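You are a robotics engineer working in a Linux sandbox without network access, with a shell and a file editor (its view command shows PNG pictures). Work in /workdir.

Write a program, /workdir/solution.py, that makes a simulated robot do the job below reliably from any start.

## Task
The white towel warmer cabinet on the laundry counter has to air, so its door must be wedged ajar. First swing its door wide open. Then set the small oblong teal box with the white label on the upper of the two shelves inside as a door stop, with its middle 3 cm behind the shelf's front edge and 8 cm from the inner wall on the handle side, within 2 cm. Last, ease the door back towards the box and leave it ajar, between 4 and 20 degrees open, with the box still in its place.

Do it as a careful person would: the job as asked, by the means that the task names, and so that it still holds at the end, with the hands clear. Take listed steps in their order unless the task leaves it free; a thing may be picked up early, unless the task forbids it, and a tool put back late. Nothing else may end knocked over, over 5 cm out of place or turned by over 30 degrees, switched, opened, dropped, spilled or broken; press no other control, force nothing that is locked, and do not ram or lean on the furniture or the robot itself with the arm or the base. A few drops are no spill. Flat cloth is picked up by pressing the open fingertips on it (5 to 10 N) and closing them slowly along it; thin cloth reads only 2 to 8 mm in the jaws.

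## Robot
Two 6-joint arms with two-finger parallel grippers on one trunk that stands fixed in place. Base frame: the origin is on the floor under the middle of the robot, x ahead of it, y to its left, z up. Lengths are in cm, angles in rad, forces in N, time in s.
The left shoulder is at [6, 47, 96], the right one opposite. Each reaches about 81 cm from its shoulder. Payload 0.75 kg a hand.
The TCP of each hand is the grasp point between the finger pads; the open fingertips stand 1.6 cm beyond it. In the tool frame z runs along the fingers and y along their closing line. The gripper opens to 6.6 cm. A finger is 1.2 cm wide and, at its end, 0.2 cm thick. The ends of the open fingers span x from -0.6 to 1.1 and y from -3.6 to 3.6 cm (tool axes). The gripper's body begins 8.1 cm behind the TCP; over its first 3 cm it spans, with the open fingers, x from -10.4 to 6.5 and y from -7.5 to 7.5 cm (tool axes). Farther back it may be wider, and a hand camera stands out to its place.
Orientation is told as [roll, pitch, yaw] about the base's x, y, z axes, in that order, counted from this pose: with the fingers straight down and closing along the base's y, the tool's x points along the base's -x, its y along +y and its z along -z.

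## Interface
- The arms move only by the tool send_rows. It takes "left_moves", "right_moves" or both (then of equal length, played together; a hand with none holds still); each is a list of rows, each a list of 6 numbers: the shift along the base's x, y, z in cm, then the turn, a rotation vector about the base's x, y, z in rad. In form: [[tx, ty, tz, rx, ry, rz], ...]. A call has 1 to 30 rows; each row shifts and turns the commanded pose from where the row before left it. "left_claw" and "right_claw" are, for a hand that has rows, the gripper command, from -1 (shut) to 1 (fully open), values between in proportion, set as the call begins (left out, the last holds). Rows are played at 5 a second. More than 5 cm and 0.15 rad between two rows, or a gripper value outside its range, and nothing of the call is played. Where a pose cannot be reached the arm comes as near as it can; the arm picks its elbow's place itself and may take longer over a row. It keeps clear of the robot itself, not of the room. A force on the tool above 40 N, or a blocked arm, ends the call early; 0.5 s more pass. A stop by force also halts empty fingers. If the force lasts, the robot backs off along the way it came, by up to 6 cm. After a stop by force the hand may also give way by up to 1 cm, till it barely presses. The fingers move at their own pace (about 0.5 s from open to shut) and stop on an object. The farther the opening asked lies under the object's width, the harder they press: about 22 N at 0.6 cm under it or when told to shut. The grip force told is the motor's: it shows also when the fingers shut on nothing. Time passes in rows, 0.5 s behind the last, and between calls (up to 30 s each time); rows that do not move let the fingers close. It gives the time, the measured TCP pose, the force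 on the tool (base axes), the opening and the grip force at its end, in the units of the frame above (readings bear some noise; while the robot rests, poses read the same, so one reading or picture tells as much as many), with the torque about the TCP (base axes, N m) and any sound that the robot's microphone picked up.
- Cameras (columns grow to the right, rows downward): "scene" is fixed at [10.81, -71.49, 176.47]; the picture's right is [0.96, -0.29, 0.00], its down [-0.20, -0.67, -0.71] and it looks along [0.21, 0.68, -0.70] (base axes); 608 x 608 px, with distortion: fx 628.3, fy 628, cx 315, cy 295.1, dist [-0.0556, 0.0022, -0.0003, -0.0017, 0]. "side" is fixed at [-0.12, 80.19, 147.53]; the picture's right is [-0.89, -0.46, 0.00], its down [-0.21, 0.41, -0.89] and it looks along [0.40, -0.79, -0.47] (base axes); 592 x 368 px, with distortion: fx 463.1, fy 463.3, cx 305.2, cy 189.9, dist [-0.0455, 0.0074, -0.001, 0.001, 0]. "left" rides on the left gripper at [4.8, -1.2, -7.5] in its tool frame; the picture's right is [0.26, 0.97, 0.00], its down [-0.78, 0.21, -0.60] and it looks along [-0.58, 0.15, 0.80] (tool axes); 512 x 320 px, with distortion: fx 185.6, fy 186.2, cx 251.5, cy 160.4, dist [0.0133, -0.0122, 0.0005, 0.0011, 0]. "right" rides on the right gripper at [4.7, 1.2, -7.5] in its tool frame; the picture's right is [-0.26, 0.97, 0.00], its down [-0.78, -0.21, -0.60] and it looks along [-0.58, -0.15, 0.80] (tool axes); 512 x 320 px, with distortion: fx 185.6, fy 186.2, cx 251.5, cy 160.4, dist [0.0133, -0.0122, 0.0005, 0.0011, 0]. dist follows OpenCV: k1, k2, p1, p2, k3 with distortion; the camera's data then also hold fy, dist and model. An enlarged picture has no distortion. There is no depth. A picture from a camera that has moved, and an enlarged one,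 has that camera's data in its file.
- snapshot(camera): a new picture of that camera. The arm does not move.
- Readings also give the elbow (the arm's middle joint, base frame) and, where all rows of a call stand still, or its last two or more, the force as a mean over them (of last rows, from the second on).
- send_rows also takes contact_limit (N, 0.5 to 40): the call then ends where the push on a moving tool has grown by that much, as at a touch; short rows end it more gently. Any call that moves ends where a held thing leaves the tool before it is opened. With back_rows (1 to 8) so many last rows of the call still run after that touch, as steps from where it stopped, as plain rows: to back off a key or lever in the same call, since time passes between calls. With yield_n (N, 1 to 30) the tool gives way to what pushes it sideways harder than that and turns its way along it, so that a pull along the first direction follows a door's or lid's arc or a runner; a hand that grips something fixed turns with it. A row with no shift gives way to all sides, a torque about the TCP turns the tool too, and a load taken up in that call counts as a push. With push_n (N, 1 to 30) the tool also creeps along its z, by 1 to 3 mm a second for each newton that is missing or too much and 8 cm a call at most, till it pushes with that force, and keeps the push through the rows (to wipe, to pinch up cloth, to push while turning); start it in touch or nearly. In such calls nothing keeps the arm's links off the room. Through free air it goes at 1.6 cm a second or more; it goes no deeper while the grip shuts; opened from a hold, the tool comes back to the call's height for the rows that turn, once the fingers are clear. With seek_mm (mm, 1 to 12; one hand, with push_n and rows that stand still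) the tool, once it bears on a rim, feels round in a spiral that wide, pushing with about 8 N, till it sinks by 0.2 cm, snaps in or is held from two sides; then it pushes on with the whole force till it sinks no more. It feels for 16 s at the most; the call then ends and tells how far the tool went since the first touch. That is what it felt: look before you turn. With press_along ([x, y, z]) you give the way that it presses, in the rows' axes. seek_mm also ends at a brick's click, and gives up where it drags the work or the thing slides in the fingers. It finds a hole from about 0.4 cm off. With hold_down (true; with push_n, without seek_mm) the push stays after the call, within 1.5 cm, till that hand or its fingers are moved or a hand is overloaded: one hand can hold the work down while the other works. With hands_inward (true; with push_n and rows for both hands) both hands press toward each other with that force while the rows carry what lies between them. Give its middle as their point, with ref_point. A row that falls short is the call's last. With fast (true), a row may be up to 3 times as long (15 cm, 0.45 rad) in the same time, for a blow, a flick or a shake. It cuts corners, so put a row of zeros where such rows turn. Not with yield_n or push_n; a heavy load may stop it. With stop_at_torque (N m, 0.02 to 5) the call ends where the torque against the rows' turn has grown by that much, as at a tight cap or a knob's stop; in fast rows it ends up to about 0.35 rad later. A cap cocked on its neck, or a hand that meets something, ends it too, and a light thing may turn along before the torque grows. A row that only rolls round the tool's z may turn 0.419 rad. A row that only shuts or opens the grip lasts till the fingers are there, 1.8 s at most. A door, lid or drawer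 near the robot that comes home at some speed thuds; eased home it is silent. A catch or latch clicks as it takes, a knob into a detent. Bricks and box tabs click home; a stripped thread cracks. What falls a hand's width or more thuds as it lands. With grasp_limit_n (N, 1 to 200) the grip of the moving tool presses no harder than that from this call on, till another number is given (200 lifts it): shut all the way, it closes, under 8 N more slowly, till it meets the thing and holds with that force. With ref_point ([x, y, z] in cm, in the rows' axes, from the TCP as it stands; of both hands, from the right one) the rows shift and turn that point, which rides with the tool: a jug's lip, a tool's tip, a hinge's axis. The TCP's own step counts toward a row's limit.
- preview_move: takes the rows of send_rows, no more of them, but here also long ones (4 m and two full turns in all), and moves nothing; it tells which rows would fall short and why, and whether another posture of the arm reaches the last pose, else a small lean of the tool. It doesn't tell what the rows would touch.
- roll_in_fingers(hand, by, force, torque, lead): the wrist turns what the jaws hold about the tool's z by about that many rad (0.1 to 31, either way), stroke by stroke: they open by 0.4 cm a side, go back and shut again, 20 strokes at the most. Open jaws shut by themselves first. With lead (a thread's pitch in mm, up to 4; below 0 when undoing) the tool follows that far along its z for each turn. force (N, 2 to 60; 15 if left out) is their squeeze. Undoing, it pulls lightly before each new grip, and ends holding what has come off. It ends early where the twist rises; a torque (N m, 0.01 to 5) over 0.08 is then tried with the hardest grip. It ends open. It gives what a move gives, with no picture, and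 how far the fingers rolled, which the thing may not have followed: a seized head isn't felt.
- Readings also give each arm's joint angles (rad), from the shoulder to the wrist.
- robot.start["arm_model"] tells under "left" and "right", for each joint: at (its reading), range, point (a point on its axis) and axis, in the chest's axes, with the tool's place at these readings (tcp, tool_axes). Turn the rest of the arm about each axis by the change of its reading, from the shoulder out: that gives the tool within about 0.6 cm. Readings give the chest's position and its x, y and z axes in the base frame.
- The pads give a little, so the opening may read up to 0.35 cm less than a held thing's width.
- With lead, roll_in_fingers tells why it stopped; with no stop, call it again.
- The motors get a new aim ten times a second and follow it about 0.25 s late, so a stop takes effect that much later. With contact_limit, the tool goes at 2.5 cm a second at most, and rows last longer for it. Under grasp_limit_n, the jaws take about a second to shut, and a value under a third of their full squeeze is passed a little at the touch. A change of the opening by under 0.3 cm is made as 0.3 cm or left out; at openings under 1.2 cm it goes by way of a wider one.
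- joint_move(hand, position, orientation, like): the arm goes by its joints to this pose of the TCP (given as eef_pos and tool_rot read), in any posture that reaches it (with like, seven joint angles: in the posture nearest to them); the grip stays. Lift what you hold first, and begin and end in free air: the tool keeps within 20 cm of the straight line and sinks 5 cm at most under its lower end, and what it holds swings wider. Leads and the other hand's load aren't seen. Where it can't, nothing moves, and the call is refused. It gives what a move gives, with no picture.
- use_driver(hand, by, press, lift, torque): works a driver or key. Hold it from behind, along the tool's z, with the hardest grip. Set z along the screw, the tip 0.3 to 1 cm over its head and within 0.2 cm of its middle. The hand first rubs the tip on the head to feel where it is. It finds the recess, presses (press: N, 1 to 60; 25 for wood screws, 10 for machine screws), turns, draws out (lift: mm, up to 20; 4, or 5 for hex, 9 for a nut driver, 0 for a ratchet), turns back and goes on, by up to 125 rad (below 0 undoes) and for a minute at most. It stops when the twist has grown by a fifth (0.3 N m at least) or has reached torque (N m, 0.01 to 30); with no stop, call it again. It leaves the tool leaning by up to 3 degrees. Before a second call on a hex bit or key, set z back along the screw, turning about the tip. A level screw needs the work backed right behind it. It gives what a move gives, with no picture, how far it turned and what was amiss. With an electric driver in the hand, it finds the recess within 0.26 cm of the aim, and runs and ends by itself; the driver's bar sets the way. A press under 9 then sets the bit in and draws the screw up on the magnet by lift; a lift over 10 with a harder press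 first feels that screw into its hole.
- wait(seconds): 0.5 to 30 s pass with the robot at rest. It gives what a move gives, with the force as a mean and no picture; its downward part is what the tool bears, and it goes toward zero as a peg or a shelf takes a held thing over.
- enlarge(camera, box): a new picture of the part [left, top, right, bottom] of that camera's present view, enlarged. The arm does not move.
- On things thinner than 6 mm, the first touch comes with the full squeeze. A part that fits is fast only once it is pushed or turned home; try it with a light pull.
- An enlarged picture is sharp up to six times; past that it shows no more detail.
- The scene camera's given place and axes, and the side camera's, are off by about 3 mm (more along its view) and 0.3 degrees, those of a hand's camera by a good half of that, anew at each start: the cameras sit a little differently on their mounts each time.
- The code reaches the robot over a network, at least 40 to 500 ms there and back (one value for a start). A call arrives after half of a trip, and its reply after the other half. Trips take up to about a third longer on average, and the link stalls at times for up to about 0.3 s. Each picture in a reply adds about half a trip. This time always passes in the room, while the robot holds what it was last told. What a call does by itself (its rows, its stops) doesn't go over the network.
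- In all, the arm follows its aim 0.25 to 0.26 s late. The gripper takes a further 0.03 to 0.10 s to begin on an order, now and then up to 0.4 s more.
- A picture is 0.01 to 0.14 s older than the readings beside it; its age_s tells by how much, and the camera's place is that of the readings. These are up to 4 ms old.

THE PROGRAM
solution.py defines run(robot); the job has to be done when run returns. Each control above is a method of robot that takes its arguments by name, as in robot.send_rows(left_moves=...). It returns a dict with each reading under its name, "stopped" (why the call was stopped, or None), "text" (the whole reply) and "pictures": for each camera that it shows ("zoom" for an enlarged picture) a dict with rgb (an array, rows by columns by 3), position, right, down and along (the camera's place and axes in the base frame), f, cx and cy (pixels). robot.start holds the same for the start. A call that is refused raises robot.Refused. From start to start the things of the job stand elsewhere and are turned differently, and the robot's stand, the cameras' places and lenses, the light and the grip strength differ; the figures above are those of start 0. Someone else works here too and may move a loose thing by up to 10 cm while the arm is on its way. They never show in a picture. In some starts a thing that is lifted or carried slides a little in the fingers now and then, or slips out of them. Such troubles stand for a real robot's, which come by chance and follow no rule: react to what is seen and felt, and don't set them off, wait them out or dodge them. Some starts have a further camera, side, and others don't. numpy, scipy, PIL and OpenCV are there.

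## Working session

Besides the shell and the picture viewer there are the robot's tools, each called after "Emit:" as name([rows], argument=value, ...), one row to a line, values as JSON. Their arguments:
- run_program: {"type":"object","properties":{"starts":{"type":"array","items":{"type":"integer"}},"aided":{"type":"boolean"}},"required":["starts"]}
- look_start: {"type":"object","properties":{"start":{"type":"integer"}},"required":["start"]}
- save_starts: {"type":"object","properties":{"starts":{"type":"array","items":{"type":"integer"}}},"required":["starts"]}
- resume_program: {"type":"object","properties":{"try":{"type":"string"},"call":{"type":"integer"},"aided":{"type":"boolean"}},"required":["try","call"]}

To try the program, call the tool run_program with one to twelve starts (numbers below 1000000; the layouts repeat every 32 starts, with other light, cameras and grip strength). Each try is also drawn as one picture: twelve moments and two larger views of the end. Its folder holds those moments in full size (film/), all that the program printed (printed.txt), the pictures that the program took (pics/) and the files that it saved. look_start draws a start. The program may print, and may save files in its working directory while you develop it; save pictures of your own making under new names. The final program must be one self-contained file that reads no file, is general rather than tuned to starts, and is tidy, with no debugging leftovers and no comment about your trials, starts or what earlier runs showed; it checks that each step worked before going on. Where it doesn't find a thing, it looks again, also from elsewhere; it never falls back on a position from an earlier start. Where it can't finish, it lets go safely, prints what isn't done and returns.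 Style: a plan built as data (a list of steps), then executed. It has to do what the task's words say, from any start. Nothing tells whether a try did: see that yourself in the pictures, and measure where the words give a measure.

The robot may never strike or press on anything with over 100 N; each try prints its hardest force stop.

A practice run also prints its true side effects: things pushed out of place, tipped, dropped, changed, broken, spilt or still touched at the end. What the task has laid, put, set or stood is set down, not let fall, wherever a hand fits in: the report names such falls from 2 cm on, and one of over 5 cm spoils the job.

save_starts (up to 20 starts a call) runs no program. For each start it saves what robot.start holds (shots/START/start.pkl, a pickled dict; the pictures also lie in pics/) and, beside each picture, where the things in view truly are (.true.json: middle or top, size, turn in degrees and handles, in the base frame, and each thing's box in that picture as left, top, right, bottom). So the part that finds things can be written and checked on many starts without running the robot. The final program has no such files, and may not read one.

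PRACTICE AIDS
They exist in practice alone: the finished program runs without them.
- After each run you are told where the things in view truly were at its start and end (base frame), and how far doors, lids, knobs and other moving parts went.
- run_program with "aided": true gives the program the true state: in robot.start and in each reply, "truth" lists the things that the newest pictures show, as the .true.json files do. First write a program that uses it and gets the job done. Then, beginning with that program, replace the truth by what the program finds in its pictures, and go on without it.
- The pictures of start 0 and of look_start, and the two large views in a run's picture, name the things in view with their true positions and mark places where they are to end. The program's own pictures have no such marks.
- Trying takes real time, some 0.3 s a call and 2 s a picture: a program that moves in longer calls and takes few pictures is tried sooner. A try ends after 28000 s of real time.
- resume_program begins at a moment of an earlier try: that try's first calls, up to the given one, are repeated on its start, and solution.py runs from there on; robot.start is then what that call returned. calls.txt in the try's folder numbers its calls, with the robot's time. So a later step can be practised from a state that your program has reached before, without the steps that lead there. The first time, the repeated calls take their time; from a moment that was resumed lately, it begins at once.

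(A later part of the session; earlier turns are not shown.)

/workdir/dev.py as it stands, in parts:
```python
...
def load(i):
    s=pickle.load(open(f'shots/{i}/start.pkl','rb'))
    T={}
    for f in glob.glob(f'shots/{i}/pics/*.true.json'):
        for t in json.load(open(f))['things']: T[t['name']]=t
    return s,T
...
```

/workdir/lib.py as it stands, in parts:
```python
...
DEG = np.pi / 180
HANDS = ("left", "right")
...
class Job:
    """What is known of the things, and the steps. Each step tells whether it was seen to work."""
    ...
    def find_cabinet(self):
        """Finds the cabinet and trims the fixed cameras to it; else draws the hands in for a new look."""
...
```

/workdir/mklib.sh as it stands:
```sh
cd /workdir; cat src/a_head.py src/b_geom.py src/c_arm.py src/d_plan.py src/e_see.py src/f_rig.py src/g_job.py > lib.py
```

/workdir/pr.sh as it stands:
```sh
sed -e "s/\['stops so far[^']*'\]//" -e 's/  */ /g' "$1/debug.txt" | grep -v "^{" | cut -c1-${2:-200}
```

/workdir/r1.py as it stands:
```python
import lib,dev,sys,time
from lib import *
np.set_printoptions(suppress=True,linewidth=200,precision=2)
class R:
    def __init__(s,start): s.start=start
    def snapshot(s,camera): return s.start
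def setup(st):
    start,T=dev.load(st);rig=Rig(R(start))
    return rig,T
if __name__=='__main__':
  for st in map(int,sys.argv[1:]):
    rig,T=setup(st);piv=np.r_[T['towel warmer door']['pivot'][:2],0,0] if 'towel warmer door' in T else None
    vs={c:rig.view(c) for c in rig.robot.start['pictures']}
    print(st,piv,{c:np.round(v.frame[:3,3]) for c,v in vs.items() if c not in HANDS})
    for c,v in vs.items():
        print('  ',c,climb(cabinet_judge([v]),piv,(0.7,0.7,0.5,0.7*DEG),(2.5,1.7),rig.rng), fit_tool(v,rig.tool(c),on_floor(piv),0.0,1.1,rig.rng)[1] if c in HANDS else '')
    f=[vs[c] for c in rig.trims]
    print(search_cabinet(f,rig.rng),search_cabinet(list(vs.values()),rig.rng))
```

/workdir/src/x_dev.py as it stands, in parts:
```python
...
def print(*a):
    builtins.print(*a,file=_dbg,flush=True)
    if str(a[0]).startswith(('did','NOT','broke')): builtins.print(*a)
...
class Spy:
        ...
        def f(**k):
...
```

```bash
cd /workdir; python rstat.py runs/041_*; for s in 6248 6240 6057; do echo == $s; sh pr.sh runs/041_start$s 170 | awk '/done: find the box/{f=1} f{print} /done: set the box/{exit}'; done
```

```text
041_start5031 side cab ('111', '10') doorlead 44.0 derr 1.4 look 4 box [38, 63] sb 168 held [25, 47, 48] F 30 #12 l3.5>96 l2.9>11 cpu 47
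041_start6013 side cab ('170', '170') doorlead 15.0 derr 4.1 look 75 box [62, 63] sb 157 held [22, 45, 49] F 30 #54 l3.5>96 l2.9>11 cpu 29
041_start6038 side cab ('174', '66') doorlead 74.0 derr 1.3 look 71 box [41, 64] sb 186 held [24, 41, 43] F 27 #56 l3.5>96 l3.0>11 cpu 34
041_start6053 side cab ('183', '51') doorlead 43.0 derr 1.1 look 69 box [42, 63] sb 156 held [25, 48, 49] F 30 #10 l3.5>96 l2.8>11 cpu 30
041_start6055 NOSIDE cab ('123', '49') doorlead 28.0 derr 1.0 look 70 box [41, 62] sb 23 held [23, 47, 47] F 31 #10 l3.5>96 l2.8>11 cpu 29
041_start6057 side cab ('169', '67') doorlead 69.0 derr 0.9 look 62 box [41, 62] sb 174 held [22, 24, 47] F 26 #10 l3.5>96 l2.6>11 cpu 43
041_start6070 side cab ('158', '51') doorlead 49.0 derr 0.5 look 75 box [41, 43] sb 153 held [26, 48, 49] F 26 #10 l3.5>96 l3.0>11 cpu 33
041_start6215 side cab ('161', '29') doorlead 45.0 derr 1.3 look 78 box [41, 65] sb 117 held [26, 44, 44] F 31 #10 l3.5>96 l2.7>11 cpu 31
041_start6217 side cab ('163', '57') doorlead 44.0 derr 1.3 look 73 box [57, 58] sb 105 held [26, 46, 47] F 25 #9 l3.5>96 l2.6>11 cpu 29
041_start6240 side cab ('197', '55') doorlead 60.0 derr 0.7 look 39 box [17, 38] sb 133 held [15, 21, 44] F 25 #9 l3.5>96 l3.0>11 cpu 52
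041_start6248 side cab ('150', '56') doorlead 53.0 derr 1.9 look 39 box [33, 61] sb 142 held [16, 21, 44] F 33 #90 l2.5>96 l3.0>11 cpu 44
041_start6301 side cab ('185', '77') doorlead 47.0 derr 1.8 look 71 box [40, 67] sb 97 held [25, 43, 43] F 30 #10 l3.5>96 l2.8>11 cpu 32
== 6248
done: find the box
 plan pick 2.3 left [-3.6 -0. -0.2] dip 30
 #38 t78 l 13 [33.2 -4.7 90.9] F [-3 19 3] w 6.59 0.0 [ 1.4 0.8 1.3 -1.2 1.2 1.9] 
 look #39 [-0.06 0.09 0.45] [-0.5 -0.2 -0.2] merit 106
 box #39 [50.83 -3.02 83.52] yaw -1.1 pitch -0.3 merit 75 traced 0.98 ([49.1, -2.7, 83.7], -90.0, 0)
 #40 t81 l 6 [37.9 -4.3 87.8] F [-6 17 4] w 6.59 0.1 [ 1.3 0.8 1.2 -1.3 1.1 1.9] 
 look #41 [-0.1 -0.03 0.48] [-0.4 0.4 -0. ] merit 105
 box #41 [49.57 -4.3 82.34] yaw 1.0 pitch 0.4 merit 33 traced 0.61 ([51.8, -10.0, 83.7], -87.0, 0)
 #42 t84 l 5 [33.4 -5.1 88.4] F [ 2 -1 -8] w 6.59 0.1 [ 1.4 0.8 1.2 -1.2 1.2 1.9] 
did not work: pick up the box
 door #44 96.5 lead 53 expected 97.5 true 98.3
 search box #44 (array([ 53.42, -11.24, 83.41]), 3, 0) merit 202 ([51.8, -10.0, 83.7], -87.0, 0)
done: find the box
 plan pick 2.6 right [ 0. -0. -0.2] dip 45
 #45 t90 l 10 [ 32.3 0.9 112.4] F [ 2 -9 -4] w 6.59 0.0 [ 1.4 0.3 1.4 -1.3 1.2 1.8] 
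 #46 t93 l 9 [ 31. 7.2 134.2] F [ 0 0 -8] w 6.59 0.1 [ 1.4 0.1 1. -1.2 1.3 1.5] 
 #47 t97 r 18 [ 43.3 -12.3 92.7] F [ -8 -12 1] w 6.59 0.1 [ 1. 0.3 1.8 -0.9 0.8 1.5] 
 look #48 [0.08 1.19 0.6 ] [2.9 1.1 0.6] merit 46
 box #48 [ 52.98 -11.64 83.05] yaw 1.2 pitch -0.3 merit 109 traced 0.98 ([51.8, -10.0, 83.7], -87.0, 0)
 #49 t100 r 3 [ 44.7 -11.4 90.8] F [-10 -13 2] w 6.59 0.0 [ 1. 0.4 1.7 -1. 0.8 1.6] 
 look #50 [0.42 0.78 0.39] [2.2 0.5 0.7] merit 48
 box #50 [ 52.9 -11.46 83.17] yaw 1.3 pitch -0.6 merit 103 traced 1.00 ([51.8, -10.0, 83.7], -87.0, 0)
 #51 t103 r 4 [ 46.9 -11.6 89. ] F [-11 -12 2] w 6.59 0.1 [ 0.9 0.5 1.7 -1. 0.7 1.6] 
 look #52 [ 0.16 0.73 -0.18] [ 1.9 -0. 0.8] merit 40
 box #52 [ 52.81 -11.31 83.39] yaw 1.6 pitch -0.6 merit 93 traced 1.00 ([51.8, -10.0, 83.7], -87.0, 0)
 #53 t107 r 7 [ 49.9 -11.4 86. ] F [-11 -12 4] w 6.59 0.1 [ 0.9 0.6 1.6 -1.1 0.7 1.6] 
 #54 t109 r 7 [ 52.6 -11.3 83.2] F [-12 -12 5] w 6.59 0.1 [ 0.8 0.7 1.5 -1.1 0.6 1.6] 
 #55 t111 r 6 [ 52.7 -11.3 83.2] F [-11 -10 4] w 5.53 30.3 [ 0.8 0.7 1.5 -1.1 0.6 1.6] 
 held #56 [-0.02 -0. -0.3 ] dip 44.4 -> [ 52.79 -11.25 83.41] yaw 2.1 pitch 0.2 merit 16 ([51.9, -10.2, 83.8], -87.0, 0)
 #57 t113 r 5 [ 52.5 -11.6 84.5] F [ -2 -2 -10] w 5.53 30.0 [ 0.8 0.7 1.5 -1. 0.7 1.5] 
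 held #58 [-0.01 0. -0.29] dip 44.4 -> [ 52.52 -11.49 84.68] yaw 2.1 pitch 1.7 merit 58 ([51.7, -10.5, 85.1], -87.0, 2)
done: pick up the box
 held #59 [-0.03 -0. -0.38] dip 44.6 -> [ 52.53 -11.49 84.77] yaw 2.1 pitch 1.5 merit 57 ([51.7, -10.5, 85.2], -87.0, 2)
 #60 t117 r 7 [52.7 0.3 89.6] F [-16 -24 -1] w 5.53 29.8 [ 1. 0.9 0.9 -0.8 0.9 1.3] 
 #61 t119 r 3 [52.2 0.4 88.1] F [-1 -2 3] w 5.53 30.0 [ 1. 0.9 0.9 -0.8 0.9 1.3] 
 #62 t120 r 1 [52.2 0.4 87.5] F [ 0 -1 3] w 5.53 30.1 [ 1. 0.9 0.9 -0.8 0.9 1.3] 
 held #63 [ 0.01 0. -0.29] dip 44.6 -> [52.14 0.47 87.69] yaw 3.8 pitch -0.0 merit 52 ([51.4, 1.4, 88.2], -85.0, 2)
 #64 t122 r 4 [52. 0.3 84.6] F [3 5 4] w 5.53 29.8 [ 1. 1. 1. -0.8 0.9 1.3] 
 held #65 [-0.03 0. -0.25] dip 44.5 -> [52.04 0.34 84.7 ] yaw 4.0 pitch 0.3 merit 56 ([51.2, 1.3, 85.3], -85.0, 2)
 #66 t124 r 2 [52.2 0.1 83.2] F [2 6 4] w 5.53 29.9 [ 1. 1. 1. -0.8 0.8 1.4] 
 #67 t127 r 6 [52.2 0.1 83.2] F [ 0 -1 0] w 6.59 0.0 [ 1. 1. 1. -0.9 0.8 1.4] 
 #68 t130 r 10 [46.1 -0.6 87.3] F [12 20 -6] w 6.59 0.1 [ 1.1 0.8 1.2 -0.9 0.9 1.4] 
did not work: set the box on the upper shelf
 door #70 97.5 lead 60 expected 96.5 true 98.3
 search box #70 (array([53.1 , 0.04, 83.36]), 4, -1) merit 143 ([51.3, 1.1, 83.7], -84.0, 0)
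done: find the box
 plan pick 1.9 left [-3.6 -0. -0.2] dip 35
 #71 t136 r 11 [ 45.2 -5.2 113.9] F [11 19 5] w 6.59 0.2 [ 1. 0.3 1.2 -0.9 1. 1.3] 
 #72 t139 r 10 [ 40.8 -8.5 135. ] F [ -7 -12 -13] w 6.59 0.2 [ 1.1 0. 1.1 -0.8 0.8 1.4] 
 #73 t142 l 12 [ 43.6 8. 118.6] F [ 1 -2 5] w 6.59 0.0 [ 1.2 0.3 1.2 -1.3 1.3 1.5] 
 #74 t145 l 12 [36.4 -1.8 92.2] F [ 0 -2 5] w 6.59 0.1 [ 1.3 0.7 1.3 -1.1 1.2 1.8] 
 look #75 [-0.03 -0.08 0.37] [-0.3 0.3 -0. ] merit 103
 box #75 [53.05 0.77 83.58] yaw 4.5 pitch -0.0 merit 88 traced 1.00 ([51.3, 1.1, 83.7], -84.0, 0)
 #76 t148 l 6 [40.4 -0.8 88.4] F [-6 14 5] w 6.59 0.0 [ 1.2 0.8 1.3 -1.2 1.1 1.9] 
 look #77 [ 0.04 -0.06 0.5 ] [-0.2 0.5 -0.1] merit 95
 box #77 [53.14 0.8 83.78] yaw 4.3 pitch -0.1 merit 69 traced 0.99 ([51.3, 1.1, 83.7], -84.0, 0)
 #78 t151 l 4 [43.2 -1.2 86.8] F [-8 18 5] w 6.59 0.1 [ 1.2 0.9 1.2 -1.2 1.1 1.8] 
 look #79 [ 0.1 -0.02 0.37] [ 0. 0.4 -0. ] merit 99
 box #79 [53.05 0.74 84.01] yaw 4.1 pitch -0.1 merit 61 traced 1.00 ([51.3, 1.1, 83.7], -84.0, 0)
 #80 t154 l 5 [45.4 -0.9 85.3] F [-9 17 6] w 6.59 0.1 [ 1.1 0.9 1.2 -1.2 1. 1.8] 
 #81 t156 l 5 [47.7 -0.8 83.6] F [-10 17 6] w 6.59 0.0 [ 1.1 1. 1.1 -1.2 1. 1.8] 
 #82 t158 l 6 [47.8 -0.9 83.5] F [-6 10 4] w 5.54 30.4 [ 1.1 1. 1.1 -1.2 1. 1.8] 
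 held #83 [-3.49 0. -0.53] dip 35.0 -> [53.02 0.53 84.26] yaw 4.0 pitch -0.1 merit 21 ([51.4, 0.9, 83.8], -83.0, 0)
 #84 t160 l 5 [47.6 -0.6 84.6] F [-1 1 -9] w 5.54 29.2 [ 1.1 1. 1.1 -1.2 1. 1.7] 
 held #85 [-3.47 0. -0.53] dip 35.8 -> [52.74 0.74 85.15] yaw 3.8 pitch 0.7 merit 51 ([51.2, 1.1, 84.7], -84.0, 2)
done: pick up the box
 #86 t165 l 13 [ 55.7 12.1 105.4] F [ 1 -2 -8] w 5.54 29.9 [ 0.8 0.4 1.3 -0.9 0.8 1.1] 
 #87 t166 l 2 [ 55.2 12.7 105.8] F [ 15 -17 0] w 5.54 29.7 [ 0.8 0.4 1.4 -0.9 0.8 1.1] 
 #88 t167 l 1 [ 55. 12.9 105.2] F [ 14 -14 0] w 5.54 30.2 [ 0.8 0.4 1.4 -0.9 0.8 1.1] 
 held #89 [-3.48 -0. -0.52] dip 35.8 -> [ 60.01 13.3 106.1 ] yaw -6.3 pitch -0.4 merit 44 ([58.6, 13.9, 105.5], -94.0, 0)
 #90 t171 l 14 [ 67.6 13.2 105.9] F [-25 19 -10] w 5.54 29.9 [ 0.6 0.8 0.6 -0.6 0.9 0.7] 
 held #91 [-3.5 0. -0.58] dip 36.0 -> [ 72.81 13.03 107.34] yaw -6.0 pitch -1.4 merit 46 ([71.2, 14.1, 106.3], -93.0, 1)
 #92 t174 l 2 [ 68.2 13.4 104.5] F [-25 17 -8] w 5.54 29.7 [ 0.6 0.9 0.5 -0.6 0.9 0.7] 
 #93 t175 l 2 [ 68.3 13.3 103.2] F [ 21 -14 11] w 5.54 30.4 [ 0.6 0.9 0.6 -0.6 0.9 0.7] 
 held #94 [-3.45 -0. -0.52] dip 37.5 -> [ 73.45 13.22 104.54] yaw -5.7 pitch -2.0 merit 49 ([71.8, 14.3, 103.6], -93.0, 1)
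 #95 t177 l 2 [ 68.2 13.4 103.2] F [-20 16 -2] w 5.54 30.2 [ 0.6 0.9 0.6 -0.6 0.9 0.7] 
 #96 t178 l 2 [ 68.2 13.3 103.2] F [-20 16 3] w 5.54 29.4 [ 0.6 0.9 0.6 -0.6 0.9 0.7] 
 #97 t180 l 6 [ 68.2 13.2 102.8] F [ 5 -4 13] w 6.59 0.1 [ 0.6 0.9 0.6 -0.6 0.9 0.7] 
 #98 t183 l 9 [ 61.6 13.2 104.5] F [ 21 -15 2] w 6.59 0.0 [ 0.7 0.6 1. -0.7 0.9 0.8] 
 #99 t184 l 4 [ 61.1 13.8 108.6] F [ 21 -17 5] w 6.59 0.2 [ 0.7 0.5 1. -0.7 0.9 0.8] 
done: set the box on the upper shelf
== 6240
done: find the box
 plan pick 2.5 left [-3. -0. -0.2] dip 30
 #38 t68 l 12 [30.5 1. 89.5] F [-2 16 2] w 6.59 0.1 [ 1.4 0.6 1.5 -1.1 1.2 2. ] 
 look #39 [0.4 0.06 0.3 ] [-0.3 0.7 0.5] merit 105
 box #39 [44.99 -1. 83.68] yaw -0.8 pitch -0.2 merit 75 traced 0.99 ([44.0, -0.8, 83.7], -90.0, 0)
 #40 t71 l 5 [34.5 1.2 87.1] F [-3 10 4] w 6.59 0.1 [ 1.3 0.7 1.5 -1.2 1.1 2. ] 
 look #41 [-0.01 0.04 0.19] [-0.1 0.5 0.4] merit 100
 box #41 [45.82 -2.42 83.77] yaw -0.7 pitch -0.4 merit 61 traced 0.99 ([45.4, -3.0, 83.7], -90.0, 0)
 #42 t74 l 5 [38.2 -0.4 85.6] F [-5 16 4] w 6.59 0.1 [ 1.3 0.8 1.3 -1.2 1.1 2. ] 
 look #43 [0.15 0.04 0.14] [0.1 0.6 0.3] merit 99
 box #43 [45.89 -2.54 83.74] yaw -0.6 pitch -0.4 merit 17 traced 0.48 ([48.7, -8.2, 83.7], -91.0, 0)
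 #44 t77 l 8 [30.5 0.7 87.8] F [ 4 -18 -7] w 6.59 0.0 [ 1.4 0.7 1.5 -1.1 1.2 2. ] 
did not work: pick up the box
 door #46 96.5 lead 65 expected 96.5 true 97.2
 search box #46 (array([49.1 , -8.87, 83.44]), -1, 0) merit 165 ([48.7, -8.2, 83.7], -91.0, 0)
done: find the box
 plan pick 2.7 right [ 0. -0. -0.2] dip 45
 #47 t84 l 18 [ 31.1 7.9 131.5] F [-2 3 -8] w 6.59 0.0 [ 1.4 0.1 1.1 -1.1 1.3 1.5] 
 #48 t87 r 10 [ 34.7 -26.9 104.4] F [1 0 6] w 6.59 0.0 [ 0.8 -0.2 1.9 -0.3 1.2 0.9] 
 #49 t89 r 9 [38.9 -9. 92.9] F [ -5 -13 0] w 6.59 0.0 [ 1.1 0.4 1.7 -0.9 0.9 1.7] 
 look #50 [ 0.17 1.12 -0.07] [-3.9 -0.7 7.7] merit 62
 box #50 [49.55 -8.34 83.28] yaw -1.1 pitch -0.6 merit 109 traced 0.98 ([48.7, -8.2, 83.7], -91.0, 0)
 #51 t92 r 4 [41.2 -9.1 91.2] F [ -7 -11 2] w 6.59 0.0 [ 1.1 0.5 1.6 -0.9 0.9 1.8] 
 look #52 [0.22 0.2 0.11] [0.5 0.6 0.2] merit 44
 box #52 [49.47 -8.29 83.3 ] yaw -0.9 pitch -0.7 merit 105 traced 0.98 ([48.7, -8.2, 83.7], -91.0, 0)
 #53 t94 r 3 [43.4 -9.3 89.1] F [ -9 -12 3] w 6.59 0.1 [ 1. 0.5 1.6 -1. 0.9 1.8] 
 look #54 [-0.02 0.08 -0.13] [0.1 0.3 0.1] merit 39
 box #54 [49.43 -8.22 83.39] yaw -1.0 pitch -0.7 merit 95 traced 1.00 ([48.7, -8.2, 83.7], -91.0, 0)
 #55 t97 r 7 [46.4 -9.3 86.2] F [ -9 -11 4] w 6.59 0.2 [ 1. 0.6 1.6 -1. 0.8 1.8] 
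 #56 t99 r 7 [49.3 -9.5 83.4] F [-11 -12 4] w 6.59 0.1 [ 0.9 0.7 1.5 -1. 0.8 1.8] 
 #57 t101 r 6 [49.5 -9.4 83.3] F [-5 -8 4] w 5.52 28.9 [ 0.9 0.7 1.5 -1. 0.8 1.8] 
 held #58 [ 0.26 0. -0.33] dip 44.9 -> [49.29 -8.23 83.41] yaw -1.3 pitch -0.7 merit 15 ([48.7, -8.2, 83.8], -91.0, 0)
 #59 t102 r 4 [49.1 -9.8 84.6] F [ -1 -1 -10] w 5.52 28.9 [ 0.9 0.7 1.5 -1. 0.8 1.7] 
 held #60 [ 0.26 -0. -0.31] dip 45.0 -> [48.99 -8.55 84.8 ] yaw -0.9 pitch 0.6 merit 58 ([48.4, -8.6, 85.1], -90.0, 2)
done: pick up the box
 held #61 [ 0.26 -0. -0.35] dip 45.1 -> [48.99 -8.55 84.84] yaw -0.9 pitch 0.5 merit 59 ([48.4, -8.6, 85.1], -90.0, 2)
 #62 t106 r 5 [46.8 -0.2 89.6] F [ -7 -14 1] w 5.52 29.0 [ 1.1 0.8 1.1 -0.8 1. 1.6] 
 #63 t107 r 3 [46.4 -0.5 88.1] F [2 3 4] w 5.52 28.7 [ 1.1 0.8 1.1 -0.8 1. 1.6] 
 #64 t108 r 1 [46.3 -0.6 87.4] F [-1 -2 4] w 5.52 28.6 [ 1.1 0.8 1.1 -0.8 1. 1.6] 
 held #65 [ 0.29 -0. -0.3 ] dip 45.1 -> [46.24 0.51 87.56] yaw -0.2 pitch -0.0 merit 54 ([45.7, 0.6, 87.9], -89.0, 1)
 #66 t110 r 3 [46.2 -0.6 84.6] F [2 2 4] w 5.52 29.1 [ 1.1 0.9 1.1 -0.8 1. 1.6] 
 held #67 [ 0.28 -0. -0.28] dip 45.1 -> [46.13 0.47 84.72] yaw -0.1 pitch 0.2 merit 60 ([45.6, 0.6, 85.1], -89.0, 1)
 #68 t111 r 2 [46.3 -0.6 83.3] F [-10 -16 5] w 5.52 28.6 [ 1.1 0.9 1.1 -0.9 1. 1.7] 
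 #69 t113 r 6 [46.3 -0.6 83.2] F [ -7 -13 5] w 6.59 0.1 [ 1.1 0.9 1.1 -0.9 1. 1.7] 
 #70 t116 r 10 [40.1 -0.5 87.6] F [ 8 19 -7] w 6.59 0.2 [ 1.2 0.7 1.3 -0.8 1.1 1.7] 
did not work: set the box on the upper shelf
 door #72 96.5 lead 65 expected 96.5 true 97.2
 search box #72 (array([46.01, -0.02, 83.52]), 1, 0) merit 133 ([45.7, 0.5, 83.7], -89.0, 0)
done: find the box
 plan pick 2.4 left [-3.6 -0. -0.2] dip 30
 #73 t122 r 10 [ 46.2 -3.4 110. ] F [ 1 2 -6] w 6.59 0.0 [ 1. 0.4 1.2 -0.8 1. 1.6] 
 #74 t124 r 10 [ 41.7 -8.4 133.1] F [ 0 3 -6] w 6.59 0.0 [ 1. 0.1 1.1 -0.8 0.9 1.6] 
 #75 t128 l 18 [31. 2.9 89.7] F [-2 14 2] w 6.59 0.0 [ 1.4 0.6 1.6 -1.1 1.2 2.1] 
 look #76 [ 0.09 -0.1 0.23] [-0.3 0.2 0.2] merit 104
 box #76 [46.83 0.35 83.64] yaw -0.0 pitch -0.1 merit 71 traced 0.98 ([45.7, 0.5, 83.7], -89.0, 0)
 #77 t132 l 7 [36.3 2.5 86.7] F [-6 15 4] w 6.59 0.1 [ 1.3 0.7 1.5 -1.2 1.1 2.1] 
 look #78 [0.37 0.21 0.32] [ 0.1 -0.3 0. ] merit 86
 box #78 [46.73 0.41 83.8 ] yaw 0.2 pitch -0.2 merit 60 traced 0.99 ([45.7, 0.5, 83.7], -89.0, 0)
 #79 t134 l 4 [39.1 2.4 85.2] F [-6 13 6] w 6.59 0.1 [ 1.2 0.7 1.5 -1.2 1. 2. ] 
 look #80 [ 0.32 -0.01 0.7 ] [0.2 0.7 0.4] merit 78
 box #80 [46.68 0.46 83.91] yaw 0.0 pitch -0.1 merit 38 traced 0.98 ([45.7, 0.5, 83.7], -89.0, 0)
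 #81 t136 l 5 [41.4 2.7 84. ] F [-7 14 5] w 6.59 0.1 [ 1.2 0.8 1.4 -1.2 1. 2. ] 
 #82 t138 l 5 [43.8 2.7 82.7] F [-6 13 5] w 6.59 0.0 [ 1.1 0.8 1.4 -1.3 1. 2. ] 
 #83 t140 l 6 [43.8 2.7 82.7] F [-6 8 4] w 5.52 29.1 [ 1.1 0.8 1.4 -1.3 1. 2. ] 
 held #84 [-3.17 -0. -0.32] dip 30.0 -> [46.3 0.41 84.03] yaw -0.0 pitch -0.1 merit 21 ([45.7, 0.6, 83.8], -90.0, 0)
 #85 t142 l 4 [43.7 2.8 84. ] F [ 3 -5 -9] w 5.52 29.3 [ 1.1 0.8 1.4 -1.2 1. 1.9] 
 held #86 [-3.2 0. -0.37] dip 30.2 -> [46.26 0.57 85.45] yaw -0.3 pitch 0.6 merit 51 ([45.7, 0.8, 85.0], -90.0, 4)
done: pick up the box
 #87 t146 l 13 [ 51.5 14.7 104.7] F [ 0 -2 -9] w 5.52 29.1 [ 0.8 0.3 1.5 -1. 0.9 1.4] 
 #88 t147 l 1 [ 51.2 15.2 105. ] F [ 12 -15 0] w 5.52 29.6 [ 0.8 0.3 1.6 -1. 0.8 1.4] 
 held #89 [-3.3 -0. -0.34] dip 21.5 -> [ 54.06 13.5 105.83] yaw -0.4 pitch 8.8 merit 46 ([53.5, 13.8, 105.7], -90.0, 9)
 #90 t149 l 4 [ 51.3 16.1 104.6] F [ 12 -14 -2] w 5.52 29.3 [ 0.9 0.3 1.7 -1.3 0.8 1.7] 
 #91 t152 l 14 [ 64.1 15.8 105.6] F [-16 11 -4] w 5.52 29.0 [ 0.7 0.6 1.2 -1.1 0.7 1.4] 
 held #92 [-3.32 -0. -0.36] dip 21.7 -> [ 66.76 13.82 107.01] yaw -0.3 pitch -1.2 merit 45 ([66.2, 14.1, 106.6], -90.0, 1)
 #93 t154 l 2 [ 64.5 15.6 104.5] F [-18 13 -3] w 5.52 29.2 [ 0.7 0.6 1.1 -1.1 0.7 1.4] 
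 #94 t155 l 2 [ 64.7 15.8 103.6] F [ 1 -1 4] w 5.52 29.2 [ 0.7 0.6 1.2 -1.1 0.7 1.4] 
 held #95 [-3.27 0. -0.28] dip 21.4 -> [ 67.28 13.8 104.78] yaw 0.2 pitch 0.2 merit 44 ([66.8, 14.1, 104.5], -90.0, 0)
 #96 t157 l 2 [ 64.8 16. 102.6] F [ 3 -3 6] w 5.52 28.6 [ 0.7 0.6 1.2 -1.2 0.7 1.5] 
 #97 t158 l 1 [ 64.8 15.9 102.6] F [ 5 -6 9] w 5.52 29.1 [ 0.7 0.6 1.2 -1.2 0.7 1.5] 
 #98 t160 l 6 [ 64.6 15.8 101.6] F [-6 4 2] w 6.59 0.1 [ 0.7 0.6 1.2 -1.2 0.7 1.5] 
 #99 t163 l 10 [ 56.5 15.6 102.8] F [ 15 -12 -2] w 6.59 0.1 [ 0.8 0.4 1.5 -1.3 0.7 1.6] 
done: set the box on the upper shelf
== 6057
done: find the box
 plan pick 2.6 left [-3.6 -0. -0.2] dip 30
 #38 t71 l 12 [30.3 -1.8 90.5] F [-2 17 2] w 6.59 0.0 [ 1.4 0.7 1.4 -1.1 1.2 2. ] 
 look #39 [0.57 0.11 0.73] [-0.3 -0. 0.4] merit 117
 box #39 [47.29 -3.4 83.2 ] yaw -0.6 pitch -0.3 merit 80 traced 0.97 ([45.7, -2.8, 83.7], -90.0, 0)
 #40 t74 l 7 [34.9 -2.3 86.6] F [-5 16 5] w 6.59 0.1 [ 1.3 0.8 1.4 -1.2 1.1 2. ] 
 look #41 [ 0.37 -0.02 0.53] [-0.1 0.5 0.3] merit 99
 box #41 [47.38 -3.35 83.37] yaw -1.4 pitch -0.3 merit 62 traced 0.98 ([45.7, -2.8, 83.7], -90.0, 0)
 #42 t77 l 4 [37.9 -1.9 85.2] F [-7 16 6] w 6.59 0.0 [ 1.3 0.8 1.3 -1.2 1. 2. ] 
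 look #43 [0.35 0.04 0.67] [ 0.2 -0.2 0.1] merit 87
 box #43 [47.47 -3.37 83.57] yaw -1.6 pitch -0.3 merit 41 traced 1.00 ([45.7, -2.8, 83.7], -90.0, 0)
 #44 t79 l 5 [40. -2.1 84. ] F [-7 15 5] w 6.59 0.1 [ 1.2 0.9 1.3 -1.2 1. 2. ] 
 #45 t81 l 5 [42.6 -2.1 82.4] F [-8 17 6] w 6.59 0.1 [ 1.2 0.9 1.2 -1.2 1. 2. ] 
 #46 t83 l 6 [42.7 -2.2 82.5] F [-7 12 5] w 5.51 33.1 [ 1.2 0.9 1.2 -1.3 1. 2. ] 
 held #47 [-3.14 -0. -0.44] dip 29.6 -> [47.1 -3.53 83.71] yaw -1.8 pitch -0.3 merit 24 ([45.8, -2.9, 83.8], -91.0, 0)
 #48 t85 l 5 [42.5 -2. 83.6] F [ 5 -13 -10] w 5.51 32.9 [ 1.2 0.9 1.2 -1.2 1. 1.9] 
 held #49 [-3.18 -0. -0.46] dip 30.3 -> [46.99 -3.33 84.83] yaw -1.9 pitch 0.2 merit 47 ([45.6, -2.6, 84.8], -91.0, 2)
done: pick up the box
 #50 t89 l 14 [46.7 5.6 95.7] F [-1 4 1] w 0.0 23.8 [ 1. 0.5 1.5 -1.2 0.9 1.8] ['stopped in row 8 (left hand): the held thing left the tool; the commanded pose is now the
did not work: set the box on the upper shelf
 door #52 96.5 lead 83 expected 96.5 true 96.6
 search box #52 (array([49.76, 2.54, 83.6 ]), -6, 0) merit 174 ([48.7, 3.1, 83.7], -95.0, 0)
done: find the box
 plan pick 2.1 left [-3.6 0. 0.6] dip 35
 #53 t94 l 6 [46.7 5.6 95.8] F [0 3 0] w 6.59 0.1 [ 1. 0.5 1.5 -1.2 0.9 1.8] 
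 #54 t95 l 6 [33.5 5. 91. ] F [ 6 -16 -6] w 6.59 0.0 [ 1.3 0.4 1.8 -1.1 0.9 2. ] 
 look #55 [-0. 0.01 0.34] [-0.3 0.5 -0.2] merit 91
 box #55 [50.39 2.51 83.54] yaw -5.8 pitch -0.1 merit 85 traced 0.97 ([48.7, 3.1, 83.7], -95.0, 0)
 #56 t98 l 6 [37.8 5. 89.8] F [-7 13 4] w 6.59 0.1 [ 1.2 0.5 1.7 -1.2 0.8 2. ] 
 look #57 [-0.13 -0.01 0.28] [-0.3 0.5 -0.4] merit 81
 box #57 [50.21 2.6 83.57] yaw -6.1 pitch -0.1 merit 90 traced 0.98 ([48.7, 3.1, 83.7], -95.0, 0)
 #58 t101 l 5 [40.5 4.6 86.5] F [-7 13 4] w 6.59 0.2 [ 1.1 0.6 1.7 -1.3 0.8 2. ] 
 look #59 [ 0.09 -0.07 0.29] [0.2 0.1 0.1] merit 62
 box #59 [50.27 2.6 83.75] yaw -6.0 pitch -0.3 merit 71 traced 1.00 ([48.7, 3.1, 83.7], -95.0, 0)
 #60 t104 l 5 [43. 4.2 85.3] F [-8 12 4] w 6.59 0.1 [ 1.1 0.7 1.6 -1.3 0.8 2. ] 
 #61 t105 l 5 [45.3 4.2 83.6] F [-8 13 6] w 6.59 0.0 [ 1.1 0.7 1.5 -1.3 0.7 2. ] 
 #62 t107 l 6 [45.4 4.1 83.6] F [-5 7 5] w 5.51 32.9 [ 1.1 0.7 1.5 -1.3 0.7 2. ] 
 held #63 [-3.36 -0. 0.46] dip 34.5 -> [50.19 2.62 83.84] yaw -6.0 pitch -0.0 merit 22 ([48.9, 3.2, 83.8], -97.0, 0)
 #64 t109 l 5 [45.2 4.3 85. ] F [ 3 -6 -10] w 5.51 32.8 [ 1.1 0.7 1.5 -1.2 0.8 1.9] 
 held #65 [-3.35 -0. 0.49] dip 34.6 -> [49.95 2.88 85.21] yaw -6.3 pitch 1.2 merit 59 ([48.7, 3.5, 85.1], -97.0, 2)
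done: pick up the box
 #66 t114 l 12 [ 50.6 13. 105.8] F [ 1 -1 -9] w 5.51 33.3 [ 0.9 0.3 1.5 -0.9 0.9 1.4] 
 #67 t115 l 2 [ 50. 13.9 106.5] F [ 11 -16 2] w 5.51 33.5 [ 0.9 0.3 1.5 -0.9 0.9 1.4] 
 #68 t116 l 1 [ 50. 14. 105.8] F [ 9 -12 -3] w 5.51 32.4 [ 0.9 0.3 1.5 -0.9 0.9 1.4] 
 held #69 [-3.35 -0. 0.53] dip 33.1 -> [ 54.59 13.23 105.74] yaw -0.3 pitch 1.2 merit 53 ([53.4, 14.0, 105.7], -91.0, 0)
 #70 t120 l 14 [ 63.3 14.4 107.4] F [-20 15 -7] w 5.51 33.2 [ 0.7 0.6 1. -0.7 0.8 1. ] 
 held #71 [-3.41 0. 0.41] dip 31.6 -> [ 67.88 13.54 107.2 ] yaw -0.5 pitch 0.8 merit 56 ([66.6, 14.2, 106.8], -91.0, 2)
 #72 t123 l 2 [ 63.8 14.4 106.4] F [ 3 -2 6] w 5.51 32.9 [ 0.7 0.6 1. -0.8 0.8 1.1] 
 #73 t123 l 1 [ 63.5 13.9 106. ] F [ 2 -2 4] w 5.51 33.5 [ 0.7 0.6 1. -0.8 0.8 1.1] 
 #74 t124 l 2 [ 63.4 14. 104. ] F [ 8 -7 6] w 5.51 32.8 [ 0.7 0.6 1. -0.8 0.8 1.1] 
 held #75 [-3.42 0. 0.43] dip 31.7 -> [ 68.01 13.07 103.98] yaw -0.4 pitch 0.1 merit 56 ([66.7, 13.8, 103.6], -90.0, 1)
 #76 t126 l 1 [ 63.5 13.9 103.9] F [ 13 -12 10] w 5.51 32.9 [ 0.7 0.6 1.1 -0.8 0.8 1.2] 
 #77 t127 l 1 [ 63.5 13.9 103.9] F [ 10 -11 11] w 5.51 33.0 [ 0.7 0.6 1.1 -0.8 0.8 1.2] 
 #78 t129 l 6 [ 63.3 14. 103.2] F [ 3 -3 4] w 6.59 0.1 [ 0.7 0.6 1.1 -0.8 0.8 1.2] 
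 #79 t132 l 10 [ 55.9 13.9 106. ] F [ 15 -13 1] w 6.59 0.1 [ 0.8 0.4 1.3 -0.9 0.8 1.3] 
done: set the box on the upper shelf
```

```bash
cd /workdir; for s in 6013 6055 5031; do echo == $s; sh pr.sh runs/041_start$s 170 | grep "door #\|done\|did not\|cabinet\|search box"; done
```

```text
== 6013
 cabinet [61.26 45.46] -1.73 merit 170 lead 170 [59.9, 44.8, 98.0]
 cabinet [61.26 45.46] -1.73 merit 170 lead 170 [59.9, 44.8, 98.0]
done: find the cabinet
 door #18 58.5 lead 60 expected 60.2 true 60.4
done: pull the door open by its handle
 door #25 90.0 lead 24 expected 93.0 true 94.1
 door #29 97.0 lead 15 expected 95.0 true 99.6
done: swing the door wide open
 door #35 97.5 lead 59 expected 97.0 true 99.6
done: look into the open cabinet
 door #37 97.5 lead 47 expected 97.5 true 99.6
 search box #37 (array([43.92, -0.3 , 83.4 ]), 0, 0) merit 157 ([43.6, -0.5, 83.7], -90.0, 0)
done: find the box
done: pick up the box
done: set the box on the upper shelf
done: have the door wide open
done: check the box's place
 door #67 97.5 lead 47 expected 97.5 true 99.6
 door #77 14.0 lead 73 expected 14.1 true 13.9
 door #81 11.0 lead 88 expected 11.0 true 10.9
done: ease the door back until it is ajar
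 door #87 10.5 lead 163 expected 11.0 true 10.9
done: check the door and the box through the gap
 door #90 11.0 lead 113 expected 10.5 true 10.9
done: clear the hands
== 6055
 cabinet [59.99 45.01] 0.4 merit 123 lead 49 [59.9, 44.8, 98.0]
 cabinet [59.99 45.01] 0.4 merit 123 lead 49 [59.9, 44.8, 98.0]
done: find the cabinet
 door #17 59.5 lead 35 expected 60.2 true 60.5
done: pull the door open by its handle
 door #23 93.5 lead 28 expected 92.8 true 94.2
 door #26 96.5 lead 33 expected 96.0 true 96.7
done: swing the door wide open
 door #31 96.0 lead 48 expected 96.5 true 96.7
done: look into the open cabinet
 door #32 96.0 lead 38 expected 96.0 true 96.7
 search box #32 (array([ 31.75, -19.21, 86.48]), -59, -90) merit 23 ([44.8, -2.2, 83.7], -90.0, 0)
 door #35 96.0 lead 40 expected 96.0 true 96.7
 search box #35 (array([45.51, -2.12, 83.54]), -1, -1) merit 229 ([44.8, -2.2, 83.7], -90.0, 0)
done: find the box
done: pick up the box
done: set the box on the upper shelf
done: have the door wide open
done: check the box's place
 door #62 96.0 lead 37 expected 96.0 true 96.7
 door #70 12.5 lead 43 expected 14.0 true 13.5
 door #73 11.0 lead 48 expected 11.0 true 11.9
done: ease the door back until it is ajar
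 door #78 11.5 lead 140 expected 11.0 true 11.9
done: check the door and the box through the gap
 door #80 11.0 lead 79 expected 11.5 true 11.9
done: clear the hands
== 5031
 cabinet [60.11 44.94] -0.3 merit 111 lead 10 [59.9, 44.8, 98.0]
 cabinet [60.11 44.94] -0.3 merit 213 lead 46 [59.9, 44.8, 98.0]
done: find the cabinet
 door #20 61.0 lead 62 expected 60.7 true 60.9
done: pull the door open by its handle
 door #27 94.0 lead 118 expected 93.1 true 94.4
 door #31 96.0 lead 130 expected 96.0 true 96.3
done: swing the door wide open
 door #37 96.0 lead 139 expected 96.0 true 96.3
done: look into the open cabinet
 door #39 96.0 lead 131 expected 96.0 true 96.3
 search box #39 (array([44.92, -2.4 , 83.5 ]), -1, -1) merit 168 ([44.8, -2.2, 83.7], -90.0, 0)
done: find the box
done: pick up the box
done: set the box on the upper shelf
done: have the door wide open
done: check the box's place
 door #69 96.0 lead 128 expected 96.0 true 96.3
 door #81 14.5 lead 44 expected 14.0 true 13.8
 door #85 11.5 lead 49 expected 11.0 true 10.1
done: ease the door back until it is ajar
 door #91 10.0 lead 118 expected 11.5 true 10.1
done: check the door and the box through the gap
 door #94 10.0 lead 51 expected 10.0 true 10.1
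done: clear the hands
```

```bash
cd /workdir; sh mklib.sh; cat > r4.py <<'E'
from r1 import *
import os,json
from multiprocessing import Pool
def one(a):
    st,cam=a
    start,T=dev.load(st)
    if cam not in start['pictures']: return None
    start['pictures']={k:v for k,v in start['pictures'].items() if k in (cam,*HANDS)}
    job=Job(R(start));job.rig.follow=lambda *a:True
    piv=np.array(T['towel warmer door']['pivot'][:2]) if 'towel warmer door' in T else np.zeros(2)
    log=[];pp=lib.__dict__.setdefault('_pp',lib.plain_place)
    def spy(fits):
        b,m=max(fits,key=lambda f:f[1]);rv=max([k for p,k in fits if np.linalg.norm(p[:2]-b[:2])>5],default=0)
        log.append('[%5.1f %5.1f %5.1f m%3.0f l%3.0f]'%(*(b[:2]-piv),b[3]/DEG,m,m-rv));return pp(fits)
    lib.plain_place=spy
    ok=job.find_cabinet()
    err=np.linalg.norm(job.cabinet[:2,3]-piv) if ok else -1
    return '%5.1f %s %d L%d %s %s %s'%(err,cam,st,st%32,np.round(start['pictures'][cam]['position']).astype(int),log[0],log[1] if log[1]!=log[0] else '')
if __name__=='__main__':
    sts=[(int(s),sys.argv[1]) for s in sys.argv[2:]]
    with Pool(2) as p:
        for r in p.imap(one,sts):
            if r: print(r,flush=True)
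E
export OMP_NUM_THREADS=1 OPENBLAS_NUM_THREADS=1; time python r4.py scene $(ls shots | sort -n) > r4a.txt; sort -n r4a.txt | head -8; echo; sort -n r4a.txt | tail -14; grep -c "\] \[.*\] \[" r4a.txt
```

```text
 -1.0 scene 6245 L5 [-54  88 132] [  1.0  -3.6 -21.7 m 52 l  4] [ 11.1  -7.7 -21.5 m144 l  0]
 -1.0 scene 6311 L7 [-163  177  190] [  3.4   1.6 -27.5 m 68 l  7] [ -2.1   1.9  -0.4 m147 l 18]
  0.1 scene 0 L0 [ 11 -71 176] [  0.0   0.1  -0.1 m227 l227] 
  0.1 scene 23 L23 [ 21  20 197] [  0.1   0.1  -0.1 m168 l168] 
  0.1 scene 6065 L17 [ 21 -74 201] [  0.1  -0.0  -0.0 m191 l191] 
  0.1 scene 6152 L8 [ 13   7 203] [ -0.1  -0.0   0.1 m199 l199] 
  0.2 scene 21 L21 [ 37 -71 155] [ -0.1   0.2   0.2 m194 l194] 
  0.2 scene 30 L30 [-16 -50 201] [ -0.2  -0.0  -0.3 m198 l198] 

  1.6 scene 6048 L0 [ 18 -73 179] [  1.1   1.1  -0.2 m172 l172] 
  1.6 scene 6248 L8 [-26  43 157] [  1.1  -1.2   1.3 m 70 l 27] 
  1.7 scene 6111 L31 [-53  70 199] [  1.7  -0.2  -0.3 m189 l189] 
  1.7 scene 6117 L5 [ 13 -68 181] [ -0.5  -1.7  -0.3 m199 l199] 
  1.8 scene 13 L13 [  -3 -123  196] [ -1.8  -0.2   0.2 m226 l226] 
  1.8 scene 26 L26 [-21 -29 152] [ -1.2  -1.3   0.7 m114 l114] 
  1.8 scene 562 L18 [-14 -51 201] [ -1.7  -0.7   0.3 m164 l164] 
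  1.8 scene 6046 L30 [-29 -94 214] [ -0.4  -1.8  -0.4 m188 l188] 
  1.8 scene 6112 L0 [-34 110 220] [  1.6  -0.8  -0.5 m 87 l 34] 
  1.9 scene 6057 L9 [  2  73 162] [  1.8  -0.8  -0.8 m114 l 49] 
  1.9 scene 6301 L29 [ -5  71 158] [  1.6  -1.0  -0.0 m132 l 61] 
  2.1 scene 11 L11 [ -15 -104  209] [ -1.4  -1.5   0.1 m194 l194] 
  2.4 scene 16 L16 [-49 -45 169] [  1.6   1.8   0.1 m115 l115] 
  2.4 scene 6175 L31 [ -49 -173  227] [ -1.5  -1.9  -0.6 m169 l169] 
4
real	2m33.652s
user	4m47.153s
sys	0m3.577s
```

```bash
cd /workdir; export OMP_NUM_THREADS=1 OPENBLAS_NUM_THREADS=1; time python r4.py side $(ls shots | sort -n) > r4b.txt; sort -n r4b.txt | head -20; echo; sort -n r4b.txt | tail -20; grep -c "\] \[.*\] \[" r4b.txt
```

```text
 -1.0 side 29 L29 [-103  125  133] [  2.0  -2.2   0.2 m 73 l  3] [ 19.6 -76.9 -28.9 m 95 l  1]
 -1.0 side 6023 L7 [-146  142  162] [  0.6   0.3  -0.8 m 81 l  7] [ 17.5 -74.6 -18.7 m130 l  3]
 -1.0 side 6025 L9 [-151  197  173] [  8.7 -22.4 -36.7 m 78 l 13] [  4.2  -2.7   0.4 m147 l  9]
 -1.0 side 6045 L29 [-163  178  187] [ 18.5 -82.3 -20.7 m 73 l  6] [  2.5   0.8  -3.3 m145 l 20]
 -1.0 side 6070 L22 [-131  135  147] [  9.1 -11.4 -27.5 m 72 l  0] [  4.1  -2.2  -0.7 m156 l 10]
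 -1.0 side 6080 L0 [-53  87 140] [  3.4  13.0  -9.1 m 51 l  1] [  4.7  -4.3 -20.6 m125 l  4]
 -1.0 side 6085 L5 [-85 112 145] [  3.9  -9.1 -24.3 m 66 l 14] [ -0.2   2.9   3.4 m154 l 13]
 -1.0 side 6111 L31 [-65 104 139] [  2.7  -9.3 -25.6 m 61 l 13] [ 20.7 -79.6 -27.8 m 89 l 11]
 -1.0 side 6149 L5 [-86 114 133] [  2.1  -8.4 -28.0 m 77 l 15] [ -1.0   3.4   2.9 m158 l 14]
 -1.0 side 6215 L7 [-179  168  161] [ 20.6 -64.5 -19.9 m 94 l  2] [ 20.6 -64.5 -19.9 m133 l  1]
 -1.0 side 6230 L22 [-54  88 134] [  3.7  -4.4 -20.4 m 78 l  6] [ 18.9 -10.6 -20.4 m142 l  1]
 -1.0 side 6272 L0 [-83 109 156] [  3.1  -8.3 -23.0 m 65 l  3] [  0.7  -1.6  -0.1 m168 l 24]
 -1.0 side 6279 L7 [-102  161  162] [  2.3  -1.3  -0.6 m 80 l 19] [  3.9  -2.1  -2.5 m182 l 17]
 -1.0 side 6301 L29 [-85 114 134] [  2.2  -8.1 -27.6 m 76 l 10] [  1.8   0.8  -2.3 m150 l 24]
 -1.0 side 6304 L0 [-183  179  199] [ 20.0 -77.2 -17.9 m 84 l  4] [  0.1 -58.8 -23.3 m124 l  4]
 -1.0 side 6312 L8 [-56 129 161] [  4.0  -0.3  -5.4 m 75 l 11] [  0.7  -0.5  -0.4 m194 l 23]
  0.0 side 6018 L2 [  -7 -102  132] [ -0.0  -0.0  -0.2 m201 l201] 
  0.1 side 24 L24 [-59 -56 126] [  0.1   0.0   0.3 m183 l183] 
  0.1 side 6007 L23 [ 13 -73 129] [ -0.1   0.0  -0.1 m193 l 93] 
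  0.1 side 6028 L12 [-17 -48 130] [  0.0   0.1  -0.2 m128 l128] 

  1.7 side 5031 L7 [-122  144  152] [  2.6 -11.9 -29.9 m 63 l  5] [ -1.3   1.0   3.2 m149 l 28]
  1.7 side 6048 L0 [-27  67 125] [  1.7  -0.0  -7.4 m 67 l 67] [  1.7  -0.0  -7.4 m170 l170]
  1.7 side 6078 L30 [-50 -66 139] [  1.0   1.4   0.5 m107 l107] 
  1.7 side 6089 L9 [ -3  82 140] [  1.1  -1.3  -0.5 m 87 l 28] 
  1.7 side 6151 L7 [ 10 -99 122] [  1.1   1.3  -0.5 m182 l 64] 
  1.7 side 6239 L31 [  7 -97 126] [  1.2   1.2   0.2 m156 l156] 
  1.8 side 6051 L3 [ -59 -113  141] [ -1.8  -0.4   0.4 m150 l150] 
  1.9 side 6027 L11 [-87 -74 156] [  1.7   0.8   0.2 m128 l128] 
  1.9 side 6063 L15 [ -55 -237  177] [ -0.4   1.9   0.2 m175 l175] 
  2.0 side 6006 L22 [ -13 -127  128] [  1.1   1.7  -0.1 m162 l162] 
  2.0 side 6026 L10 [ -58 -117  134] [  1.7   1.0  -0.6 m155 l 32] 
  2.0 side 6030 L14 [ -96 -149  145] [  1.9   0.6   0.0 m148 l 35] 
  2.0 side 6207 L31 [ -5 -91 122] [  1.0   1.7   0.0 m142 l142] 
  2.1 side 6248 L8 [-57 129 159] [  2.0  -0.7  -1.9 m 80 l 28] 
  2.5 side 6240 L0 [-102  158  171] [  2.5  -0.5  -1.2 m 85 l 47] 
  2.7 side 6271 L31 [  -3 -130  129] [  0.6   2.6   0.1 m166 l 80] 
  2.7 side 6294 L22 [-85 113 139] [  1.9  -7.4 -27.6 m 74 l 10] [ -0.9   2.5   0.8 m169 l 50]
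  3.0 side 6024 L8 [   0 -168  154] [ -1.1  -2.8  -0.6 m161 l161] 
  3.2 side 1 L1 [ -24 -193  143] [ -1.7  -2.7  -0.3 m166 l166] 
  3.5 side 6175 L31 [-130  135  152] [  2.6  -2.3  -1.3 m 81 l 18] [  2.6  -2.3  -1.3 m177 l 56]
32
real	5m38.276s
user	10m49.997s
sys	0m2.301s
```

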